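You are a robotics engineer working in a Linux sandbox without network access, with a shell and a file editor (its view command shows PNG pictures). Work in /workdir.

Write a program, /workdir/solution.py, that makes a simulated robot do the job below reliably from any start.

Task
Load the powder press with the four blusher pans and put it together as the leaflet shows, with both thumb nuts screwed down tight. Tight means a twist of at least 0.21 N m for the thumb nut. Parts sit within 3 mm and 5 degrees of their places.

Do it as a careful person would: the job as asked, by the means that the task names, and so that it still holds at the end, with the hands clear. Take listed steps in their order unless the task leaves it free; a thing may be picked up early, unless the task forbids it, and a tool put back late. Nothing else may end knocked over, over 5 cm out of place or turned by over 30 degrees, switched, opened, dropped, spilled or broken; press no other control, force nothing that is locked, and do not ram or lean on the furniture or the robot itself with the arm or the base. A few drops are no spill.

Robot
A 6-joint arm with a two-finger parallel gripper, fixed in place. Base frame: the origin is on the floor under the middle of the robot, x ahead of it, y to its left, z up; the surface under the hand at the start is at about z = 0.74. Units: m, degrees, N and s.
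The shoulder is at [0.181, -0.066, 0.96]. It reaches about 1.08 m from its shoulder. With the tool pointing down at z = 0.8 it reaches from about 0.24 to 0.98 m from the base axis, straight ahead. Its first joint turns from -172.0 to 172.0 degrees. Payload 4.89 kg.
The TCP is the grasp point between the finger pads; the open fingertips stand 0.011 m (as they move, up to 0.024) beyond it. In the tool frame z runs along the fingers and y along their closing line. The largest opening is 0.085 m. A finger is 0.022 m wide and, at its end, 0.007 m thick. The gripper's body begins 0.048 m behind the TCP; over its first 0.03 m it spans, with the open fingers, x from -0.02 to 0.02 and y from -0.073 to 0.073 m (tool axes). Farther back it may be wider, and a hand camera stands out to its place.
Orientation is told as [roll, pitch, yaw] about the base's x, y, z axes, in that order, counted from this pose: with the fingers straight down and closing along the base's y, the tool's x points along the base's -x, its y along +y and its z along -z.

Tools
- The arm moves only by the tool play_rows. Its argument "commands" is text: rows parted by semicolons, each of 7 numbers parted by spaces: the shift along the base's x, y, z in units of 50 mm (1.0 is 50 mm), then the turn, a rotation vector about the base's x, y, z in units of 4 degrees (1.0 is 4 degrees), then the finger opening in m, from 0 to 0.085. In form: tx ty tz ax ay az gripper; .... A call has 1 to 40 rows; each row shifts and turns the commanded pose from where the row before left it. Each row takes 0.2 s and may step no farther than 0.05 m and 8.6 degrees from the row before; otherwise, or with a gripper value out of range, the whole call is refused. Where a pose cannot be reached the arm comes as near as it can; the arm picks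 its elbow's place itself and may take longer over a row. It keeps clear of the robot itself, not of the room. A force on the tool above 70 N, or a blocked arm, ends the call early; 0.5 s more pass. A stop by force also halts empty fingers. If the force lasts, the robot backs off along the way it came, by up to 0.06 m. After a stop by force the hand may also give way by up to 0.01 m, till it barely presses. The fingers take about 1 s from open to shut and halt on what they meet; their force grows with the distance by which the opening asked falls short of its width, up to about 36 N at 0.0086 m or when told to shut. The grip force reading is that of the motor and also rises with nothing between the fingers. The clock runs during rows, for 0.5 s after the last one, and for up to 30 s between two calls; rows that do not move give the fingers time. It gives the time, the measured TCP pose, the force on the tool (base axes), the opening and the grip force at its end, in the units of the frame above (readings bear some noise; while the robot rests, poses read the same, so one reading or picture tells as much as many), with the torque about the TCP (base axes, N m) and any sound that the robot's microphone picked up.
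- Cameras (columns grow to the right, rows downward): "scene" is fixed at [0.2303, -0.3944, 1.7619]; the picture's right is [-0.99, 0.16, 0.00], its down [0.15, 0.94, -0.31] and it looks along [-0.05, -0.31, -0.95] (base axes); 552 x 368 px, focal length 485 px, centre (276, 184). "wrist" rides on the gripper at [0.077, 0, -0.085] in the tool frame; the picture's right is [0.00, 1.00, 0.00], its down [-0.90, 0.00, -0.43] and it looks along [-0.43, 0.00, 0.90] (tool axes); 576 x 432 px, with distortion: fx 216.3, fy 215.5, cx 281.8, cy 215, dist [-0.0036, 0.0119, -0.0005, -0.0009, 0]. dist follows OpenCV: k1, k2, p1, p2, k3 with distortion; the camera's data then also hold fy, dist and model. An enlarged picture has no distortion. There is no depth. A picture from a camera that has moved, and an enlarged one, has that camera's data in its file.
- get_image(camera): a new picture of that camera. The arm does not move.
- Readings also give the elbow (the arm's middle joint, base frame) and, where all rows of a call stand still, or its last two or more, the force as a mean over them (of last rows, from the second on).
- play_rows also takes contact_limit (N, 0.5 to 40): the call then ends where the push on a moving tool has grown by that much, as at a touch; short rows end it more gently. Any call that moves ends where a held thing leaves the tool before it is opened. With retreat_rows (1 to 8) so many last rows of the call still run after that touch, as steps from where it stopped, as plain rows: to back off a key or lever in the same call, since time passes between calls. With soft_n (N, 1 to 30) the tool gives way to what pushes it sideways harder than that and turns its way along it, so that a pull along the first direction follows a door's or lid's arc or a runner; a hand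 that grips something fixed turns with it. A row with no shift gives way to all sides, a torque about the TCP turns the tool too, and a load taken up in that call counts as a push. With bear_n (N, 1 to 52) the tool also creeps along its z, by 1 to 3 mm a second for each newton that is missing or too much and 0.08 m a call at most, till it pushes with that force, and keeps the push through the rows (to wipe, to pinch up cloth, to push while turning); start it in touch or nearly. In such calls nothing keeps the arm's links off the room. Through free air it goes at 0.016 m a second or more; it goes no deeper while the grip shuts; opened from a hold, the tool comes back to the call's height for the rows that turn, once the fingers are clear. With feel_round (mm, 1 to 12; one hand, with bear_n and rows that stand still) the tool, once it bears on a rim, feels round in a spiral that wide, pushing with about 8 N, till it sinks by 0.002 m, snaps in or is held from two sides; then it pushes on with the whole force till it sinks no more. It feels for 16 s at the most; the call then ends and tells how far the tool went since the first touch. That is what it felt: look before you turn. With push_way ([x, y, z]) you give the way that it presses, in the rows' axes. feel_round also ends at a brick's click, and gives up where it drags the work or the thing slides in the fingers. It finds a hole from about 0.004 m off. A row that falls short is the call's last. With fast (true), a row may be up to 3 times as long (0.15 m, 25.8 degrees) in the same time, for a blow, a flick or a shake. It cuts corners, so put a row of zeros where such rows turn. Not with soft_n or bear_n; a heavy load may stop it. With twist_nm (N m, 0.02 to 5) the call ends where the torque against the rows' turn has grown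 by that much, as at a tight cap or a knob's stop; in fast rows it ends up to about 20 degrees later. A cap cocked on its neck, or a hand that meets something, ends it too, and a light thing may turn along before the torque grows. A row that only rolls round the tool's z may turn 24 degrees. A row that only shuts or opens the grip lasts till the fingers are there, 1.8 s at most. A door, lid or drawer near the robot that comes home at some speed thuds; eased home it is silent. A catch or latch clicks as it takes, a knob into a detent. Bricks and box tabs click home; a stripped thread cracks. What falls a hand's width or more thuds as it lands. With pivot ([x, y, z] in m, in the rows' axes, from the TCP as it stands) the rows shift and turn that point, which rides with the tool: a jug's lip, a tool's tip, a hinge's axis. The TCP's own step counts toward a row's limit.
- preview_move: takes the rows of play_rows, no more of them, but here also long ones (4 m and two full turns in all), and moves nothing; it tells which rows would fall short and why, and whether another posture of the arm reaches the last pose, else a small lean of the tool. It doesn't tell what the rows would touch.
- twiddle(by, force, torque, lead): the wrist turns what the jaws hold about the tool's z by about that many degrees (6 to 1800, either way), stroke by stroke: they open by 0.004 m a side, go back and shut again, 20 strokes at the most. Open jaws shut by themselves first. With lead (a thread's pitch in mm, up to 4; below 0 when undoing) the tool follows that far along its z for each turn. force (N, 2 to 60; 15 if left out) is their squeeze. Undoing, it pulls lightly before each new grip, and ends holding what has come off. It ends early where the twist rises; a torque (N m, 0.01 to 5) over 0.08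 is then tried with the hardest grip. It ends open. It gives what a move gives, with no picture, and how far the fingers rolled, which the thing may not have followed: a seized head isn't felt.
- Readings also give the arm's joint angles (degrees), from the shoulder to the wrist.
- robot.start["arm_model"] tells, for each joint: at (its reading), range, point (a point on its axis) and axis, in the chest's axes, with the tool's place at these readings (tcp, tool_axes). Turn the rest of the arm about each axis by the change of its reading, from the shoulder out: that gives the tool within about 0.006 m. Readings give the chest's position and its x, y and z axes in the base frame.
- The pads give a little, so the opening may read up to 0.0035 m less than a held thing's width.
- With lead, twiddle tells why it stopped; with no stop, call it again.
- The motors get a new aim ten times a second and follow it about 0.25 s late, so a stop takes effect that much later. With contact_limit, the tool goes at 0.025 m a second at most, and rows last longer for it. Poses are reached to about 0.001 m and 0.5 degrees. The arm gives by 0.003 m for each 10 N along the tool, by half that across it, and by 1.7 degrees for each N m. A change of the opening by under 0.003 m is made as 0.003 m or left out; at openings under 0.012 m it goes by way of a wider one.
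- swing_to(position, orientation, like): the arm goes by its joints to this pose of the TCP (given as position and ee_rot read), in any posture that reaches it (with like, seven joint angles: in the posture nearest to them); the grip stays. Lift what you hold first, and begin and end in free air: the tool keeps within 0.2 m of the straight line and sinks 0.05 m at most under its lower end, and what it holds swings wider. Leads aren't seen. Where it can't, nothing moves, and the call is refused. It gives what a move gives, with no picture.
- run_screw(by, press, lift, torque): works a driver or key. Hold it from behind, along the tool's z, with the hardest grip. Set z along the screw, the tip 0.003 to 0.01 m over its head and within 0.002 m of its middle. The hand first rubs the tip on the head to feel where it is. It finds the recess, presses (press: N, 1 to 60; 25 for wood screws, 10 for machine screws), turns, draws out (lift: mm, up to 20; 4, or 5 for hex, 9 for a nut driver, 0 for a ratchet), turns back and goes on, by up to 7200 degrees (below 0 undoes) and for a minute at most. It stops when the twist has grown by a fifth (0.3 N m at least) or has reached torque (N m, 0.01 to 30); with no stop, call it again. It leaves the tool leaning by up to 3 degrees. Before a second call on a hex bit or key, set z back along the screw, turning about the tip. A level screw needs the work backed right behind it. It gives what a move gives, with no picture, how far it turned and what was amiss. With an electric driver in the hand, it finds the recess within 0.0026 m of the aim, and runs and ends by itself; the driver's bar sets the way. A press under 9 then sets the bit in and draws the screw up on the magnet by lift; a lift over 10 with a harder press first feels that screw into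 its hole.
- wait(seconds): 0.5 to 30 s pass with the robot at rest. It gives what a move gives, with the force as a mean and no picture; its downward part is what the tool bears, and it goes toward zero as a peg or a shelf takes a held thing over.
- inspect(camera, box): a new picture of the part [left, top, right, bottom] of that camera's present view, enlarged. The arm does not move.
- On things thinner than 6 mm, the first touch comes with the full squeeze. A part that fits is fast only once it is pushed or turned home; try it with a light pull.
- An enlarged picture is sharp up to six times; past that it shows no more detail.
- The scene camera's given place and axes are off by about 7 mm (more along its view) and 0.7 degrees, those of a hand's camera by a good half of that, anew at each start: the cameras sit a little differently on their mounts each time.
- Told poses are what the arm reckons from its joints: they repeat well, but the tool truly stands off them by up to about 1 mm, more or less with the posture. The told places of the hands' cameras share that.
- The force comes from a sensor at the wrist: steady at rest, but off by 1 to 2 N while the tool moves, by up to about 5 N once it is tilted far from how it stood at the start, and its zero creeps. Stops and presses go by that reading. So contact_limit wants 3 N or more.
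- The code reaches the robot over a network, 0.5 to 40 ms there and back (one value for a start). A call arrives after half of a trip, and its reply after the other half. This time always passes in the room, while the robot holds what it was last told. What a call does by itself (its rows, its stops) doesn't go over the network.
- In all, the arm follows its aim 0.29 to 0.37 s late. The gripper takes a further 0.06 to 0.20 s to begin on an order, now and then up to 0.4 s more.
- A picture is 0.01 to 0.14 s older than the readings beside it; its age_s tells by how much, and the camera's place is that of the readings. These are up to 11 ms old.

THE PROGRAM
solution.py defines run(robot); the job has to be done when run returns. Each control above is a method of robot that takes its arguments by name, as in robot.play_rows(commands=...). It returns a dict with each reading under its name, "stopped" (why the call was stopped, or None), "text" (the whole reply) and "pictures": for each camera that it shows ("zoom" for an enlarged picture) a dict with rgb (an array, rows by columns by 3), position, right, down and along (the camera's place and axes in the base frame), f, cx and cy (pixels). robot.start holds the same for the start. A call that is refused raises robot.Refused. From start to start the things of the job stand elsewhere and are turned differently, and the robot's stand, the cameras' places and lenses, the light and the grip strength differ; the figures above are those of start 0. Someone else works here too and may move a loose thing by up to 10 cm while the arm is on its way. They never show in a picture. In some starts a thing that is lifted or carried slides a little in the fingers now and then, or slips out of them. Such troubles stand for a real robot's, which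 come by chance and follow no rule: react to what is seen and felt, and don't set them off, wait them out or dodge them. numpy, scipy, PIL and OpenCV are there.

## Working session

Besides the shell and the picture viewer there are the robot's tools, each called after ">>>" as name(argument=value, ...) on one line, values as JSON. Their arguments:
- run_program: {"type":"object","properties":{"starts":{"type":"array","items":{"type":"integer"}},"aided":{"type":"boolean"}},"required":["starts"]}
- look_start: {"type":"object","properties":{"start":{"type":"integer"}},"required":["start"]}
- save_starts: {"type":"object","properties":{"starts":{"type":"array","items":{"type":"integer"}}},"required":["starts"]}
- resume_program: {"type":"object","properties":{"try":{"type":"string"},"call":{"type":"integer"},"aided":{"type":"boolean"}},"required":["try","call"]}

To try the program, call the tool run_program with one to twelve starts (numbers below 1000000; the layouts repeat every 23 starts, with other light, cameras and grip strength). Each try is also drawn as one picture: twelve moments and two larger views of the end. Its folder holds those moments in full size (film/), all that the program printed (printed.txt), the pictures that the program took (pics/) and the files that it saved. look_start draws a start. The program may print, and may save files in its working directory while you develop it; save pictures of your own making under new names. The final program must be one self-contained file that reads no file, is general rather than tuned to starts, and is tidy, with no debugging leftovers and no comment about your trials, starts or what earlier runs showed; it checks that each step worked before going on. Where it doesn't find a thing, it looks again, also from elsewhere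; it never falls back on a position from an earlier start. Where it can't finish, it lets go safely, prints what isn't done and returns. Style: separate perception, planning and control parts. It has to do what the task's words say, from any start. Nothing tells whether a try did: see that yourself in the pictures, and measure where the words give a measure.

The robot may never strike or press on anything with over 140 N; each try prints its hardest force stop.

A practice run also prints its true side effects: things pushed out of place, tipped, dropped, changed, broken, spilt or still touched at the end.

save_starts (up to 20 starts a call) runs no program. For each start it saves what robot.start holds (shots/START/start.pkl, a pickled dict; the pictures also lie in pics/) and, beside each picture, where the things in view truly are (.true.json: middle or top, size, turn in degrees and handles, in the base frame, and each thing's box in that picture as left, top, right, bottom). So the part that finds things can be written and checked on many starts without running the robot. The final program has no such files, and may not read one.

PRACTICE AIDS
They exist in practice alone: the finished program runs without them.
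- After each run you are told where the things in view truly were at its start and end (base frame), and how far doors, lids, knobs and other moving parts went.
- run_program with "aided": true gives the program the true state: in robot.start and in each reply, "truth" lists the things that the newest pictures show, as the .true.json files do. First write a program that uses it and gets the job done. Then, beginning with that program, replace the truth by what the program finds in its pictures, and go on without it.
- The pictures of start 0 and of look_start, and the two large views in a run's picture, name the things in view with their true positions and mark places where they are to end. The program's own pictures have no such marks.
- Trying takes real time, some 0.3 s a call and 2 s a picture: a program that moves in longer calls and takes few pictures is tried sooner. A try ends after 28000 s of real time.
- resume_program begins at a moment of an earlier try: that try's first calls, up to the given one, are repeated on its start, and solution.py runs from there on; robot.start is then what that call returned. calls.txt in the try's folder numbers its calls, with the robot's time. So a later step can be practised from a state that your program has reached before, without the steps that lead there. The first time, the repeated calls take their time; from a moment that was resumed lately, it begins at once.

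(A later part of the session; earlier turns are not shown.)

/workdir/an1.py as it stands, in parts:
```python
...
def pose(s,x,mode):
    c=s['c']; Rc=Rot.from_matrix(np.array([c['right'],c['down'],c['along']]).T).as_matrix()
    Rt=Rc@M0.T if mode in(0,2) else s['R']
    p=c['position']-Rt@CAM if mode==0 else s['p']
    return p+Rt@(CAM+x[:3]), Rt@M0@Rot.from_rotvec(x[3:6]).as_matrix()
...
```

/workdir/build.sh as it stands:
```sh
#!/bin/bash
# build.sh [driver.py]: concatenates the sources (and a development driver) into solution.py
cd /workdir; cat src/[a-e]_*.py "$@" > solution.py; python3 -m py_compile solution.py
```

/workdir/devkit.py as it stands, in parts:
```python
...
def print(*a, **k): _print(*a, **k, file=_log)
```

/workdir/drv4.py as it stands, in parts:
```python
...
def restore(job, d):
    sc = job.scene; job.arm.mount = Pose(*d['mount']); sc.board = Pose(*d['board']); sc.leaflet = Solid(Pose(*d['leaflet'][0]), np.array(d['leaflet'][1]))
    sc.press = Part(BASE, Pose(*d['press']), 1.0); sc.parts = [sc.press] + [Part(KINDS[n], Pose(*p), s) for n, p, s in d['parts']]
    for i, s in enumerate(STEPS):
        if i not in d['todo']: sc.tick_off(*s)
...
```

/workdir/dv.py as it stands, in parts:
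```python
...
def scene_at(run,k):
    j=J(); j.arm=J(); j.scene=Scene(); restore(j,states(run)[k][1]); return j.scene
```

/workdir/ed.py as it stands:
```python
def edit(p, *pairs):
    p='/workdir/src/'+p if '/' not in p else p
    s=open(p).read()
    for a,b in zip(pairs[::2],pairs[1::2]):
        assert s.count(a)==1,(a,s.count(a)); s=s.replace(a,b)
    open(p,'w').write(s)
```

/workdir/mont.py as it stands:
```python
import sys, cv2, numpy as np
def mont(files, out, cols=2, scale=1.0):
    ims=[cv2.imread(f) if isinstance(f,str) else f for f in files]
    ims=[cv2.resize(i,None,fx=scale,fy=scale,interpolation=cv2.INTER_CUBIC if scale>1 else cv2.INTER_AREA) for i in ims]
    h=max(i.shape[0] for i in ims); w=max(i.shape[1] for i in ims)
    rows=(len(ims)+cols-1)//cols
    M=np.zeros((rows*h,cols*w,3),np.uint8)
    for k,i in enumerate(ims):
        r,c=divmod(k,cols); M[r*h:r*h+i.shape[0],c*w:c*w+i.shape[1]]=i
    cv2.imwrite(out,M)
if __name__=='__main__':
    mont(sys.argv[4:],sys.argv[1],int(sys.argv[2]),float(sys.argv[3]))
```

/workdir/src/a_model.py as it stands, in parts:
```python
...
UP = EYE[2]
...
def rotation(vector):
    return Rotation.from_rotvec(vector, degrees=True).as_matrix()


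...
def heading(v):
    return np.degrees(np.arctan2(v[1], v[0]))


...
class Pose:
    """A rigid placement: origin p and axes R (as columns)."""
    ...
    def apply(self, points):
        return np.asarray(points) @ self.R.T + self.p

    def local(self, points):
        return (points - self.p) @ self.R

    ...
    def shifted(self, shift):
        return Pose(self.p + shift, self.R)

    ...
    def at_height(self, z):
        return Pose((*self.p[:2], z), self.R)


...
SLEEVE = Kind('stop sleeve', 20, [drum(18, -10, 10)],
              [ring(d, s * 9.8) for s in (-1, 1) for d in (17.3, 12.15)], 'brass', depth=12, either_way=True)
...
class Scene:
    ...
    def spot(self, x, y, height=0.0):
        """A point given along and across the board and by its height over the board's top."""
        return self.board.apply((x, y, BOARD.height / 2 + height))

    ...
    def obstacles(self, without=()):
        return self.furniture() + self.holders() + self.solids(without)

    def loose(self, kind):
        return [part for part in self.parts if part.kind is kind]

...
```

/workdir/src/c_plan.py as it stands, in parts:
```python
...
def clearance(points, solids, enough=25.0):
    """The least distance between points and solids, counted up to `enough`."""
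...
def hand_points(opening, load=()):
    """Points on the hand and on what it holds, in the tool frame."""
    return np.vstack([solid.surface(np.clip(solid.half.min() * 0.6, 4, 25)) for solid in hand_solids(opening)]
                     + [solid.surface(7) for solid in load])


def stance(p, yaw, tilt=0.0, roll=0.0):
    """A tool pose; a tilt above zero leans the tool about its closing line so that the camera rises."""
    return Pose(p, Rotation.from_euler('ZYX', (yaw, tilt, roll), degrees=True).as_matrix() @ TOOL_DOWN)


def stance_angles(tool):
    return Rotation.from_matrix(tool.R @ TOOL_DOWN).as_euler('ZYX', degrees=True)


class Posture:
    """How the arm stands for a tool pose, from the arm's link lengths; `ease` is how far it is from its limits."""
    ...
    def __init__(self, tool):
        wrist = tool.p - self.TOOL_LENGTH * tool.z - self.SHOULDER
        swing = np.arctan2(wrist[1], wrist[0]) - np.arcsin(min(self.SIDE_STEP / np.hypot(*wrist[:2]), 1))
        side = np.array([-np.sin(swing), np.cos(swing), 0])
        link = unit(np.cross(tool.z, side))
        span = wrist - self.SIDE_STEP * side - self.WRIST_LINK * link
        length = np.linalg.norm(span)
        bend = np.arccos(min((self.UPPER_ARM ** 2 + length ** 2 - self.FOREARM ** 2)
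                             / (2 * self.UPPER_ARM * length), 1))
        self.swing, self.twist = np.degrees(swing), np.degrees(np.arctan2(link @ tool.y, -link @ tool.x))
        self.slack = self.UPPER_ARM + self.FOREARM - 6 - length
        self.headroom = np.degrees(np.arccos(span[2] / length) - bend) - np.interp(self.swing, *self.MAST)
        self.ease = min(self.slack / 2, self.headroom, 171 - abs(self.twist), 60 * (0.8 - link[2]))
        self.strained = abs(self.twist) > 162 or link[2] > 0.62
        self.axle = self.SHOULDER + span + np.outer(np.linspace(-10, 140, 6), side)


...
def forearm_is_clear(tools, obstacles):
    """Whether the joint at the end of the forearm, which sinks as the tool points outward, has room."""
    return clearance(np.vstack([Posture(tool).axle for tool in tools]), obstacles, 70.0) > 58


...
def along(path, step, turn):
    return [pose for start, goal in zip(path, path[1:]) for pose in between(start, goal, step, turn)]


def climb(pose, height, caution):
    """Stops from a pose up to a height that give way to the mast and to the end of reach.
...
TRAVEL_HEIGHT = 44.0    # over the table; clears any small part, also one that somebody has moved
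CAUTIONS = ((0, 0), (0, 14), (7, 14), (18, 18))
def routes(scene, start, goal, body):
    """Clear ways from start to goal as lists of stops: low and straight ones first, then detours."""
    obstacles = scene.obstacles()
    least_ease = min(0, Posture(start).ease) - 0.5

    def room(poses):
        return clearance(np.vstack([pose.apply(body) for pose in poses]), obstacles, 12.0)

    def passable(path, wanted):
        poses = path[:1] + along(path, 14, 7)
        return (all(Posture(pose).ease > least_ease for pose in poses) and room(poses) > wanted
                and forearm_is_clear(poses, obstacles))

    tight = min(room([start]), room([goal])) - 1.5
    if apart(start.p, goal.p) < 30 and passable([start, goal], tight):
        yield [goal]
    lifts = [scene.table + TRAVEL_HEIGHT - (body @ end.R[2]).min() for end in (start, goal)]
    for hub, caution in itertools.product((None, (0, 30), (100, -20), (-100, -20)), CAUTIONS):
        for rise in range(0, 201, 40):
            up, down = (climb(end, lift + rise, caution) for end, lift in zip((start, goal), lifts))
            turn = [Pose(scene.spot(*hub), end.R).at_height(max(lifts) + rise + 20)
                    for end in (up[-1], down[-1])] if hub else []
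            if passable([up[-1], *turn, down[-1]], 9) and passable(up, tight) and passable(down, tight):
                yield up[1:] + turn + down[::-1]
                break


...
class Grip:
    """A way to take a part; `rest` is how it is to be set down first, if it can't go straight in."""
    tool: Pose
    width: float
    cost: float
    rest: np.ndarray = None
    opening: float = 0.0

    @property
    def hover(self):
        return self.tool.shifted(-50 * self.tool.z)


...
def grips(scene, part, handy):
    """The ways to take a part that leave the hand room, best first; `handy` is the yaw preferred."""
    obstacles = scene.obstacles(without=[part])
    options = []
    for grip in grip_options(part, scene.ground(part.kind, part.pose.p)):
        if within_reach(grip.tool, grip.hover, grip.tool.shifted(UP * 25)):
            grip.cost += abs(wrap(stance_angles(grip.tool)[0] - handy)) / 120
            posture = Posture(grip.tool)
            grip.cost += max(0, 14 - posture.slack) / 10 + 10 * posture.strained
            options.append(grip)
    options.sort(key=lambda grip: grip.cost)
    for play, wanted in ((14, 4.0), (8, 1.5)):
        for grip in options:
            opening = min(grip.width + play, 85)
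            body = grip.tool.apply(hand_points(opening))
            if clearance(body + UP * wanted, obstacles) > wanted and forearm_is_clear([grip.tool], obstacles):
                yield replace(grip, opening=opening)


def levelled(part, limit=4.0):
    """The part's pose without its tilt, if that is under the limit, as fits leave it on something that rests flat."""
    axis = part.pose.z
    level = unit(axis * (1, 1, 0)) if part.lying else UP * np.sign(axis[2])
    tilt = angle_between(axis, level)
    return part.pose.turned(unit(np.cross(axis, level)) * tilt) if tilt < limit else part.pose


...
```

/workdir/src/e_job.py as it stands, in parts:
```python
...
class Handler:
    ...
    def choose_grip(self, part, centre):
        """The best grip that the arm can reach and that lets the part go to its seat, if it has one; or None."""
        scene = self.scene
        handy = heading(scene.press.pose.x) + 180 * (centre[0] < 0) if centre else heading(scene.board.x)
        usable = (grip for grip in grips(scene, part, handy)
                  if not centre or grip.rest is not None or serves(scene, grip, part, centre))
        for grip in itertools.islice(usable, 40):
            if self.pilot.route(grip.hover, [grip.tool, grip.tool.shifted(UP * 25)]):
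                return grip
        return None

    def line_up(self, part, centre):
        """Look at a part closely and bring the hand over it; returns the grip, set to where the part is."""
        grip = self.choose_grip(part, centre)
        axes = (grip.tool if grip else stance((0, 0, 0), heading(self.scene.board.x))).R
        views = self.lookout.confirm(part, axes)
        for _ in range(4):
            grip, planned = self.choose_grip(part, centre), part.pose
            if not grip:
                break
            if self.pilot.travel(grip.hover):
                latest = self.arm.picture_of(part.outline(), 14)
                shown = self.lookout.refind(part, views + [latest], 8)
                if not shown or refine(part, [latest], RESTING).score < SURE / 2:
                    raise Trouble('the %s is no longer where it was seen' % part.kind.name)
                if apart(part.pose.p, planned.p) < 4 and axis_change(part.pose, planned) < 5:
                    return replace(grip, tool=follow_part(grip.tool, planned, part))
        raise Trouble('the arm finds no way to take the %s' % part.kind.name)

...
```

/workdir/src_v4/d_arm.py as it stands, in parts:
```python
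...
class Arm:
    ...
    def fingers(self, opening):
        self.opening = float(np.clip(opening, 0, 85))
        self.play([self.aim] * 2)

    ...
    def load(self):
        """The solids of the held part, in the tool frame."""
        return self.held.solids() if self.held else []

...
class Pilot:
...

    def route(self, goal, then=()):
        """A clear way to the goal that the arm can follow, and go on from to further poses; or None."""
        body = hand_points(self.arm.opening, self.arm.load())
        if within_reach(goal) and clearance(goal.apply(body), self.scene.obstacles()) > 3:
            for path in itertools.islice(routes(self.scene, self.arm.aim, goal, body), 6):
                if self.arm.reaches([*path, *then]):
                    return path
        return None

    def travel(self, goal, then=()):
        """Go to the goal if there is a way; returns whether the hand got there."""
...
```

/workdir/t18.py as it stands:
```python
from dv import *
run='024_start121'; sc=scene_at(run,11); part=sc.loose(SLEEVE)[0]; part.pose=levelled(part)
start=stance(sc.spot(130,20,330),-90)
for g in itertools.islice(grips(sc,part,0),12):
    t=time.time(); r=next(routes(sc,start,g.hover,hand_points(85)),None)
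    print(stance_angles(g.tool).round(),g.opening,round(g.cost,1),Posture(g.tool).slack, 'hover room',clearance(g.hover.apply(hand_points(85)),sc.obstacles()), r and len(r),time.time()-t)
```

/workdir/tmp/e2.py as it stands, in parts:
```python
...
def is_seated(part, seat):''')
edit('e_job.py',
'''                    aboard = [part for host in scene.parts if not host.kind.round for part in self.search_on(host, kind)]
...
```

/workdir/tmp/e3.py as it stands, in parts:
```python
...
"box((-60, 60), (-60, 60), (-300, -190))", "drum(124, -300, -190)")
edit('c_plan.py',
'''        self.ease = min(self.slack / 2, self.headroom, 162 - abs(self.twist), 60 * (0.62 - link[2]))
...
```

```bash
cd /workdir; cp -r src src_v5; cat > tmp/e4.py <<'EOF'
from ed import edit
edit('c_plan.py',
'''    """A way to take a part; `rest` is how it is to be set down first, if it can't go straight in."""
    tool: Pose
    width: float
    cost: float
    rest: np.ndarray = None
    opening: float = 0.0
''','''    """A way to take a part."""
    tool: Pose
    width: float
    cost: float
    rest: np.ndarray = None     # how the part is to be set down first, if it can't go straight in
    opening: float = 0.0        # of the fingers as they come round the part
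    approach: float = 85.0      # of the fingers on the way there
''',
'''                yield replace(grip, opening=opening)
''','''                roomy = clearance(grip.hover.apply(hand_points(85)), obstacles) > 6
                yield replace(grip, opening=opening, approach=85 if roomy else opening)
''')
edit('d_arm.py',
'''    def route(self, goal, then=()):
        """A clear way to the goal that the arm can follow, and go on from to further poses; or None."""
        body = hand_points(self.arm.opening, self.arm.load())
''','''    def route(self, goal, then=(), opening=None):
        """A clear way to the goal that the arm can follow, and go on from to further poses; or None."""
        body = hand_points(opening or self.arm.opening, self.arm.load())
''')
edit('e_job.py',
'''            if self.pilot.route(grip.hover, [grip.tool, grip.tool.shifted(UP * 25)]):
''','''            if self.pilot.route(grip.hover, [grip.tool, grip.tool.shifted(UP * 25)], grip.approach):
''',
'''                break
            if self.pilot.travel(grip.hover):
''','''                break
            if grip.approach < self.arm.opening:
                self.arm.fingers(grip.approach)
            if self.pilot.travel(grip.hover):
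''')
EOF
PYTHONPATH=. python3 tmp/e4.py; sed -i 's/hand_points(85)),None)/hand_points(g.approach)),None)/; s/g.hover.apply(hand_points(85))/g.hover.apply(hand_points(g.approach))/' t18.py; python3 t18.py
```

```text
[90. 40. -0.] 26.0 29.8 3.752306459100737 hover room 3.3771152600900507 None 0.6759786605834961
[90. 45. -0.] 26.0 30.3 11.233234310604189 hover room 5.034868657458138 None 0.5459275245666504
```

```bash
cd /workdir; cat > t20.py <<'EOF'
from dv import *
run='024_start121'; sc=scene_at(run,11); part=sc.loose(SLEEVE)[0]; part.pose=levelled(part)
print(sc.board.p, heading(sc.board.x), sc.board.local(part.pose.p), sc.board.local(sc.leaflet.pose.p))
start=stance(sc.spot(130,20,330),-90)
obs=sc.obstacles()
for g in itertools.islice(grips(sc,part,0),12):
    body=hand_points(g.approach)
    print('grip',stance_angles(g.tool).round(), sc.board.local(g.hover.p))
    for caution in CAUTIONS[:2]:
      for rise in (0,80):
        lift=sc.table+TRAVEL_HEIGHT-(body@g.hover.R[2]).min()
        down=climb(g.hover,lift+rise,caution); 
        lift0=sc.table+TRAVEL_HEIGHT-(body@start.R[2]).min()
        up=climb(start,lift0+rise,caution)
        print(caution,rise,[sc.board.local(d.p).round() for d in down])
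        for path in (down,[up[-1],down[-1]]):
            poses=path[:1]+along(path,14,7)
            print('   ease',min(Posture(p).ease for p in poses),'room',[round(clearance(p.apply(body),obs,12.)) for p in poses], forearm_is_clear(poses,obs))
EOF
python3 t20.py
```

```text
[ 179.08 -737.28  744.48] -0.010590708627623154 [ 273.01 -232.85    5.09] [   0.62 -218.    130.  ]
grip [90. 40. -0.] [ 272.99 -187.66   61.29]
(0, 0) 0 [array([ 273., -188.,   61.]), array([ 273., -188.,   65.])]
   ease 5.067394028880699 room [3, 4] True
   ease -12.668268665331311 room [12, 12, 12, 12, 12, 12, 12, 12, 12, 12, 12, 12, 12, 12, 12, 12, 12, 12, 12, 12, 12, 12, 12, 12, 12, 12, 12, 4] True
(0, 0) 80 [array([ 273., -188.,   61.]), array([ 273., -188.,  145.])]
   ease 5.067394028880699 room [3, 7, 12, 12, 12, 12, 12] True
   ease -18.365766142077803 room [12, 12, 12, 12, 12, 12, 12, 12, 12, 12, 12, 12, 12, 12, 12, 12, 12, 12, 12, 12, 12, 12, 12, 12, 12, 12, 12, 12] True
(0, 14) 0 [array([ 273., -188.,   61.]), array([ 273., -188.,   65.])]
   ease 5.067394028880699 room [3, 4] True
   ease -12.668268665331311 room [12, 12, 12, 12, 12, 12, 12, 12, 12, 12, 12, 12, 12, 12, 12, 12, 12, 12, 12, 12, 12, 12, 12, 12, 12, 12, 12, 4] True
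(0, 14) 80 [array([ 273., -188.,   61.]), array([ 273., -188.,  145.])]
   ease 5.067394028880699 room [3, 7, 12, 12, 12, 12, 12] True
   ease -18.365766142077803 room [12, 12, 12, 12, 12, 12, 12, 12, 12, 12, 12, 12, 12, 12, 12, 12, 12, 12, 12, 12, 12, 12, 12, 12, 12, 12, 12, 12] True
grip [90. 45. -0.] [ 272.99 -183.14   57.62]
(0, 0) 0 [array([ 273., -183.,   58.]), array([ 273., -183.,   64.])]
   ease 4.342335200309776 room [5, 8] True
   ease -14.033113983143608 room [12, 12, 12, 12, 12, 12, 12, 12, 12, 12, 12, 12, 12, 12, 12, 12, 12, 12, 12, 12, 12, 12, 12, 12, 12, 12, 12, 8] True
(0, 0) 80 [array([ 273., -183.,   58.]), array([ 273., -183.,  144.])]
   ease 4.342335200309776 room [5, 10, 12, 12, 12, 12, 12, 12] True
   ease -19.5135328559727 room [12, 12, 12, 12, 12, 12, 12, 12, 12, 12, 12, 12, 12, 12, 12, 12, 12, 12, 12, 12, 12, 12, 12, 12, 12, 12, 12, 12] True
(0, 14) 0 [array([ 273., -183.,   58.]), array([ 273., -183.,   64.])]
   ease 4.342335200309776 room [5, 8] True
   ease -14.033113983143608 room [12, 12, 12, 12, 12, 12, 12, 12, 12, 12, 12, 12, 12, 12, 12, 12, 12, 12, 12, 12, 12, 12, 12, 12, 12, 12, 12, 8] True
(0, 14) 80 [array([ 273., -183.,   58.]), array([ 273., -183.,  144.])]
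   ease 4.342335200309776 room [5, 10, 12, 12, 12, 12, 12, 12] True
   ease -19.5135328559727 room [12, 12, 12, 12, 12, 12, 12, 12, 12, 12, 12, 12, 12, 12, 12, 12, 12, 12, 12, 12, 12, 12, 12, 12, 12, 12, 12, 12] True
```

```bash
cd /workdir; cat > tmp/e5.py <<'EOF'
from ed import edit
edit('c_plan.py',
'''    for hub, caution in itertools.product((None, (0, 30), (100, -20), (-100, -20)), CAUTIONS):
''','''    hubs = [scene.spot(*place) for place in ((0, 30), (100, -20), (-100, -20))]
    hubs += [end.p - 200 * Posture(end).ahead for end in (start, goal)]
    for hub, caution in itertools.product([None, *hubs], CAUTIONS):
''',
'''            turn = [Pose(scene.spot(*hub), end.R).at_height(max(lifts) + rise + 20)
                    for end in (up[-1], down[-1])] if hub else []
''','''            turn = [Pose(hub, end.R).at_height(max(lifts) + rise + 20) for end in (up[-1], down[-1]) if hub is not None]
''',
'''        side = np.array([-np.sin(swing), np.cos(swing), 0])
''','''        self.ahead, side, _ = rotation(UP * np.degrees(swing)).T
''')
EOF
PYTHONPATH=. python3 tmp/e5.py; python3 t18.py; awk 'length>120' src/*.py
```

```text
[90. 40. -0.] 26.0 29.8 3.752306459100737 hover room 3.3771152600900507 4 0.7657673358917236
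[90. 45. -0.] 26.0 30.3 11.233234310604189 hover room 5.034868657458138 4 0.8143713474273682
```

```bash
cd /workdir; cat > mkres.py <<'EOF'
# mkres.py run step: writes tmp/res.py, a tweak that restores the job's state at that step
import sys,pickle
run,k=sys.argv[1],int(sys.argv[2])
n,d=pickle.load(open(f'runs/{run}/state.pkl','rb'))['states'][k]
open('tmp/res.py','w').write(f'''

def tweak(job):
    restore(job, {d!r})
    job.lookout.get_bearings = lambda: None
    job.steady_base = lambda again: None
''')
print('call',n)
EOF
python3 mkres.py 024_start121 11; ./build.sh devkit.py drv4.py tmp/res.py; sed -n 930,938p runs/024_start121/calls.txt | cut -c1-150; grep -n "STEP" runs/024_start121/log.txt | head -20
```

```text
call 934
930 1105.6 s inspect
931 1105.6 s preview_move
932 1107.7 s play_rows
933 1107.7 s inspect
934 1107.7 s inspect
935 1108.9 s preview_move
936 1110.1 s play_rows
937 1110.2 s preview_move
938 1113.4 s play_rows
28:   73/  58  === STEP 0 nest plate  wall 234 cpu 76
53:  113/  98  === STEP 1 blusher pan  wall 286 cpu 79
69:  148/ 133  === STEP 2 blusher pan  wall 316 cpu 81
85:  175/ 166  === STEP 3 blusher pan  wall 342 cpu 82
106:  213/ 209  === STEP 4 blusher pan  wall 379 cpu 85
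122:  243/ 244  === STEP 5 guide plate  wall 406 cpu 86
148:  276/ 283  === STEP 6 punch  wall 447 cpu 89
160:  298/ 304  === STEP 6 punch AGAIN wall 462 cpu 90
190:  343/ 378  === STEP 7 punch  wall 560 cpu 151
207:  403/ 411  === STEP 7 punch AGAIN wall 603 cpu 154
259:  594/ 538  === STEP 7 punch AGAIN wall 979 cpu 341
311:  728/ 664  === STEP 8 punch  wall 1175 cpu 423
327:  763/ 697  === STEP 9 punch  wall 1210 cpu 425
343:  798/ 735  === STEP 10 stop sleeve  wall 1246 cpu 428
351:  814/ 747  === STEP 10 stop sleeve AGAIN wall 1258 cpu 429
400: 1108/ 934  === STEP 11 stop sleeve  wall 2067 cpu 1027
418: 1110/ 936  === STEP 11 stop sleeve AGAIN wall 2069 cpu 1027
453: 1319/1051  === STEP 11 stop sleeve AGAIN wall 2900 cpu 1687
488: 1540/1166  === STEP 11 stop sleeve AGAIN wall 3749 cpu 2344
523: 1761/1281  === STEP 11 stop sleeve AGAIN wall 4567 cpu 2997
```

>>> resume_program(try="024_start121", call=934, aided=true)

```text
start 121: the program ran to its end; ended at 1852 s after 323 calls; force stops 0; side effects: none; picture: runs/025_start121/film.png
truly, at the start (base frame, m): press base middle [0.18, -0.707, 0.789], turned 180.0 degrees; nest plate middle [0.405, -0.807, 0.761], turned 180.0 degrees; guide plate middle [-0.045, -0.807, 0.765], turned 180.0 degrees; pressure bar middle [0.18, -0.842, 0.765], turned 180.0 degrees; blusher pan middle [0.48, -0.732, 0.764], turned 180.0 degrees; punch middle [-0.058, -0.709, 0.764], turned 162.0 degrees; blusher pan middle [0.428, -0.732, 0.764], turned 180.0 degrees; punch middle [-0.09, -0.869, 0.764], turned 39.0 degrees; blusher pan middle [0.376, -0.732, 0.764], turned 180.0 degrees; punch middle [0.09, -0.629, 0.764], turned 38.0 degrees; blusher pan middle [0.324, -0.732, 0.764], turned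 180.0 degrees; punch middle [0.036, -0.732, 0.764], turned 180.0 degrees; stop sleeve middle [0.442, -0.913, 0.75], turned 145.0 degrees; thick washer middle [0.388, -0.657, 0.763], turned -180.0 degrees; stop sleeve middle [-0.182, -0.77, 0.749], turned 92.0 degrees; thick washer middle [-0.028, -0.657, 0.763], turned -180.0 degrees
truly, at the end (base frame, m): press base middle [0.18, -0.707, 0.789], turned -180.0 degrees; nest plate middle [0.18, -0.707, 0.767], turned -180.0 degrees; guide plate middle [0.18, -0.707, 0.775], turned -180.0 degrees; pressure bar middle [0.18, -0.707, 0.807], turned 180.0 degrees; punch middle [0.199, -0.707, 0.785], turned 163.0 degrees; punch middle [0.235, -0.707, 0.785], turned 39.0 degrees; punch middle [0.126, -0.708, 0.785], turned 27.0 degrees; punch middle [0.162, -0.707, 0.785], turned 69.0 degrees; stop sleeve middle [0.268, -0.707, 0.791], turned 114.0 degrees; stop sleeve middle [0.092, -0.708, 0.791], turned -105.0 degrees; thick washer middle [0.268, -0.707, 0.815], turned 180.0 degrees; thumb nut middle [0.092, -0.707, 0.826], turned -51.0 degrees; thumb nut middle [0.268, -0.707, 0.826], turned 154.0 degrees; press kit board middle [0.18, -0.737, 0.752], turned 180.0 degrees; press leaflet middle [0.18, -0.979, 0.873], turned 180.0 degrees
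left 0 calls 323 previews 64 wall 2611 []
```

```bash
cd /workdir; head -60 runs/025_start121/log.txt | cut -c1-190; grep -c "" runs/025_start121/log.txt; grep -n "##\|!!" runs/025_start121/log.txt | cut -c1-200
```

```text
 1108/   0  === STEP 11 stop sleeve  wall 949 cpu 1
 1108/   0  take <stop sleeve [ 452.04 -970.18  749.57] tilt 1.0 yaw 0.0 s 0.33 err [ 0.04 -1.18 -0.43]> (88.0, 0, 34)
 1108/   1   choose_grip -> Grip([ 451.95 -955.55  766.5 ] [89.71 45.93 -0.42] rest True open 26 cost 30.1)
 1108/   1   travel -> no way to [ 452.02 -859.14  749.9 ] [89.71 45.93 -0.42]
 1108/   1   travel -> no way to [ 451.91 -888.    773.62] [89.71 45.93 -0.42]
 1108/   1   travel -> no way to [ 451.83 -918.75  789.24] [89.71 45.93 -0.42]
 1108/   1   travel -> no way to [ 452.13 -841.01  727.57] [89.71 45.93 -0.42]
 1108/   1   travel -> no way to [ 520.85 -889.7   756.9 ] [89.71 45.93 -0.42]
 1108/   1   travel -> no way to [ 383.14 -889.72  756.2 ] [89.71 45.93 -0.42]
 1124/   7   refind -> True <stop sleeve [ 452.15 -969.33  750.47] tilt 0.0 yaw 0.0 s 0.70 err [ 0.15 -0.33  0.47]>
 1124/   8   choose_grip -> Grip([ 452.15 -956.28  767.46] [90. 40.  0.] rest True open 26 cost 29.7)
 1130/  14   refind -> True <stop sleeve [ 452.09 -969.54  750.1 ] tilt 0.0 yaw -0.0 s 0.74 err [ 0.09 -0.54  0.1 ]>
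 1134/  17   creep -> touched False miss [-0.59 -0.11 -0.09] F [ 1.6  3.8 -0.7]
 1137/  21   check_hand -> in hand [-1.32 -0.01 20.86] swing 39.9 w 17.8 <stop sleeve [ 452.04 -969.37  774.75] tilt 0.0 yaw -0.0 s 0.87 err [ 0.04 -0.37 -0.25]>
 1137/  21  set_down M
 1137/  21   travel -> no way to [ 202.88 -621.6   810.83] [120.29  39.88   0.09]
 1144/  26   check_hand -> in hand [-1.44 -0.03 21.  ] swing 39.9 w 17.8 <stop sleeve [ 208.86 -632.67  793.39] tilt 0.1 yaw -30.0 s 0.86 err [-0.14  0.33 -0.61]>
 1147/  28   creep -> touched False miss [-0.33 -0.36  0.39] F [ 0.2  2.9 -1.6]
 1149/  29   creep -> touched True miss [-0.13 -0.16  3.59] F [ 0.2  2.  -0.3]
 1152/  31  take <stop sleeve [ 208.93 -632.45  758.98] tilt 0.1 yaw -30.1 s 1.00 err [-0.07 -0.45 -0.02]> (88.0, 0, 34)
 1152/  32   choose_grip -> Grip([ 208.95 -632.43  781.28] [-0.1   0.05 -0.06] rest False open 32 cost 0.0)
 1158/  36   refind -> True <stop sleeve [ 208.64 -632.49  758.75] tilt 0.0 yaw -0.0 s 0.83 err [-0.36 -0.49 -0.25]>
 1158/  37   choose_grip -> Grip([ 208.64 -632.49  781.05] [-0.  0.  0.] rest False open 32 cost 0.0)
 1160/  40   refind -> True <stop sleeve [ 208.58 -632.29  759.98] tilt 0.0 yaw -0.0 s 0.79 err [-0.42 -0.29  0.98]>
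 1165/  43   creep -> touched False miss [ 0.52 -0.41  0.02] F [-1.   1.1  0.1]
 1168/  47   check_hand -> in hand [ 0.15 -0.04 23.36] swing 1.2 w 17.8 <stop sleeve [ 209.09 -632.44  783.54] tilt 1.1 yaw -0.0 s 0.73 err [ 0.09 -0.44  0.54]>
 1168/  47  insert (88.0, 0, 34)
 1171/  51   check_hand -> in hand [ 0.12 -0.05 23.41] swing 1.0 w 17.8 <stop sleeve [ 268.13 -707.01  854.19] tilt 0.1 yaw -0.0 s 0.67 err [ 0.13 -0.01  0.19]>
 1171/  52   press_in -> <press base [ 179.95 -706.87  757.09] tilt 0.0 yaw -0.0 s 0.00 err [-0.05  0.13  0.09] -0.0>
 1176/  54   creep -> touched False miss [ 0.13 -0.31  2.1 ] F [-1.1  2.4  5.4]
 1179/  56  finish stop sleeve (88.0, 0, 34)
 1187/  66   press_in -> <press base [ 180.01 -706.79  756.96] tilt 0.0 yaw 0.0 s 0.00 err [ 0.01  0.21 -0.04] 0.0>
 1187/  66   inspect_seat -> <stop sleeve [ 268.15 -706.99  790.8 ] tilt 1.4 yaw 0.0 s 0.67 err [ 0.15  0.01 -0.2 ]> [ 0.11 -0.15 -0.14] press <press base [ 180.04 -706.81  756.94] tilt 0.0 
 1187/  66  finish -> True
 1187/  66  === STEP 12 pressure bar  wall 1054 cpu 10
 1187/  66  take <pressure bar [ 179.82 -842.01  765.3 ] tilt 0.5 yaw -0.0 s 0.62 err [-0.18 -0.01  0.3 ] -0.0> (0, 0, 50)
 1187/  67   choose_grip -> Grip([ 179.82 -842.2   786.3 ] [-0.    0.    0.52] rest False open 40 cost 0.0)
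 1190/  70   refind -> True <pressure bar [ 179.57 -842.04  765.99] tilt 0.0 yaw 0.0 s 0.71 err [-0.43 -0.04  0.99] 0.0>
 1190/  71   choose_grip -> Grip([ 179.57 -842.04  786.99] [0.01 0.   0.  ] rest False open 40 cost 0.0)
 1192/  74   refind -> True <pressure bar [ 179.71 -842.08  766.19] tilt 0.0 yaw -0.0 s 0.67 err [-0.29 -0.08  1.19] -0.0>
 1198/  77   creep -> touched False miss [-0.21 -0.32 -0.19] F [-1.2  1.2  0. ]
 1202/  81   check_hand -> in hand [-0.07 -0.04 23.65] swing 0.7 w 25.9 <pressure bar [ 179.53 -842.04  788.15] tilt 0.8 yaw -0.1 s 0.77 err [-0.47 -0.04 -1.85] -0.1>
 1202/  81  bring_plate (0, 0, 50)
 1204/  85   press_in -> <press base [ 179.62 -707.3   757.78] tilt 0.0 yaw 0.2 s 0.00 err [-0.38 -0.3   0.78] 0.2>
 1206/  88   check_hand -> in hand [-0.09 -0.05 23.54] swing 0.8 w 25.9 <pressure bar [ 179.54 -706.61  849.86] tilt 0.2 yaw -0.0 s 0.70 err [-0.46  0.39 -1.14] -0.0>
 1206/  88  lower_plate (0, 0, 50)
 1208/  89   creep -> touched False miss [-0.13 -0.24 -0.18] F [-0.8  0.7 -1.3]
 1208/  90   check_hand -> in hand [-0.19 -0.02 23.33] swing 0.9 w 25.9 <pressure bar [ 179.94 -706.98  838.97] tilt 0.3 yaw -0.2 s 0.65 err [-0.06  0.02 -1.03] -0.2>
 1209/  91   creep -> touched False miss [-0.1  -0.21 -0.17] F [-0.8  0.3 -1.4]
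 1209/  92   check_hand -> in hand [-0.08 -0.01 23.31] swing 0.8 w 25.9 <pressure bar [ 179.73 -706.97  830.79] tilt 0.2 yaw -0.1 s 0.66 err [-0.27  0.03 -1.21] -0.1>
 1211/  93   creep -> touched False miss [-0.12  0.   -0.35] F [-0.3  0.1 -2. ]
 1211/  94   check_hand -> in hand [-0.25 -0.01 22.38] swing 0.4 w 25.9 <pressure bar [ 179.99 -706.77  814.52] tilt 0.2 yaw -0.2 s 0.66 err [-0.01  0.23 -0.48] -0.2>
 1212/  95   creep -> touched False miss [-0.02 -0.19  0.38] F [-1.5  0.2 -0.7]
 1212/  96   check_hand -> in hand [-0.24 -0.02 22.06] swing 0.3 w 25.9 <pressure bar [ 180.03 -706.98  807.64] tilt 0.2 yaw -0.2 s 0.60 err [ 0.03  0.02 -0.36] -0.2>
 1214/  97   creep -> touched True miss [-0.08 -0.2   1.5 ] F [-1.6  1.   0.3]
 1217/  99  finish pressure bar (0, 0, 50)
 1222/ 106   press_in -> <press base [ 180.07 -707.38  756.65] tilt 0.0 yaw 0.1 s 0.00 err [ 0.07 -0.38 -0.35] 0.1>
 1222/ 106   inspect_seat -> <pressure bar [ 179.75 -707.13  806.72] tilt 0.2 yaw 0.1 s 0.72 err [-0.25 -0.13 -0.28] 0.1> [-0.22  0.14 -0.02] press <press base [ 179.97 -707.27  756.74] tilt
 1222/ 106  finish -> True
 1222/ 106  === STEP 13 thick washer  wall 1119 cpu 14
159
```

View /workdir/runs/025_start121/film.png

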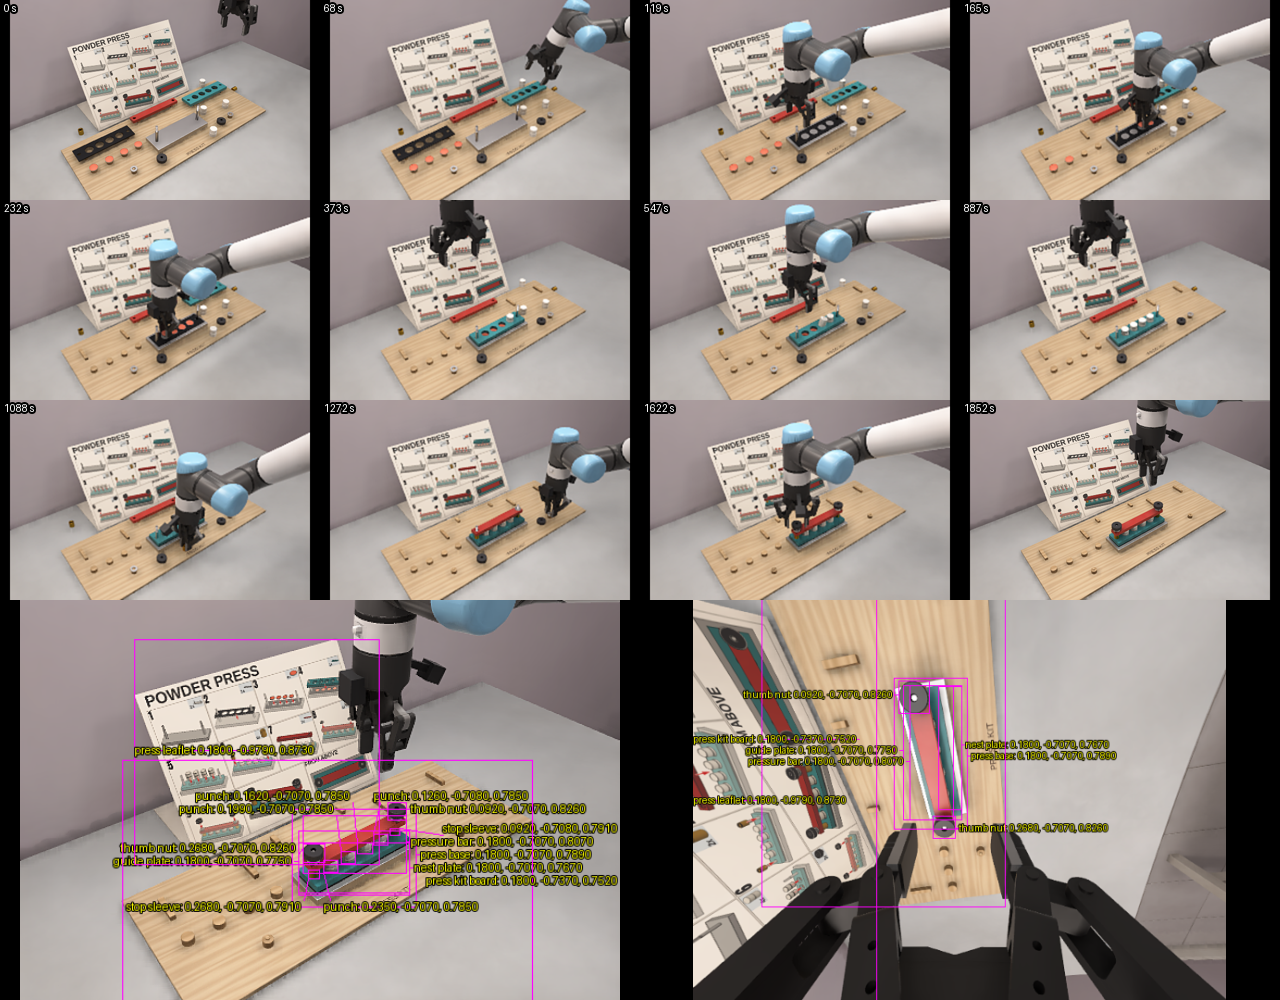

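```bash
cd /workdir; ./build.sh devkit.py drv4.py
```

```text
(no output)
```

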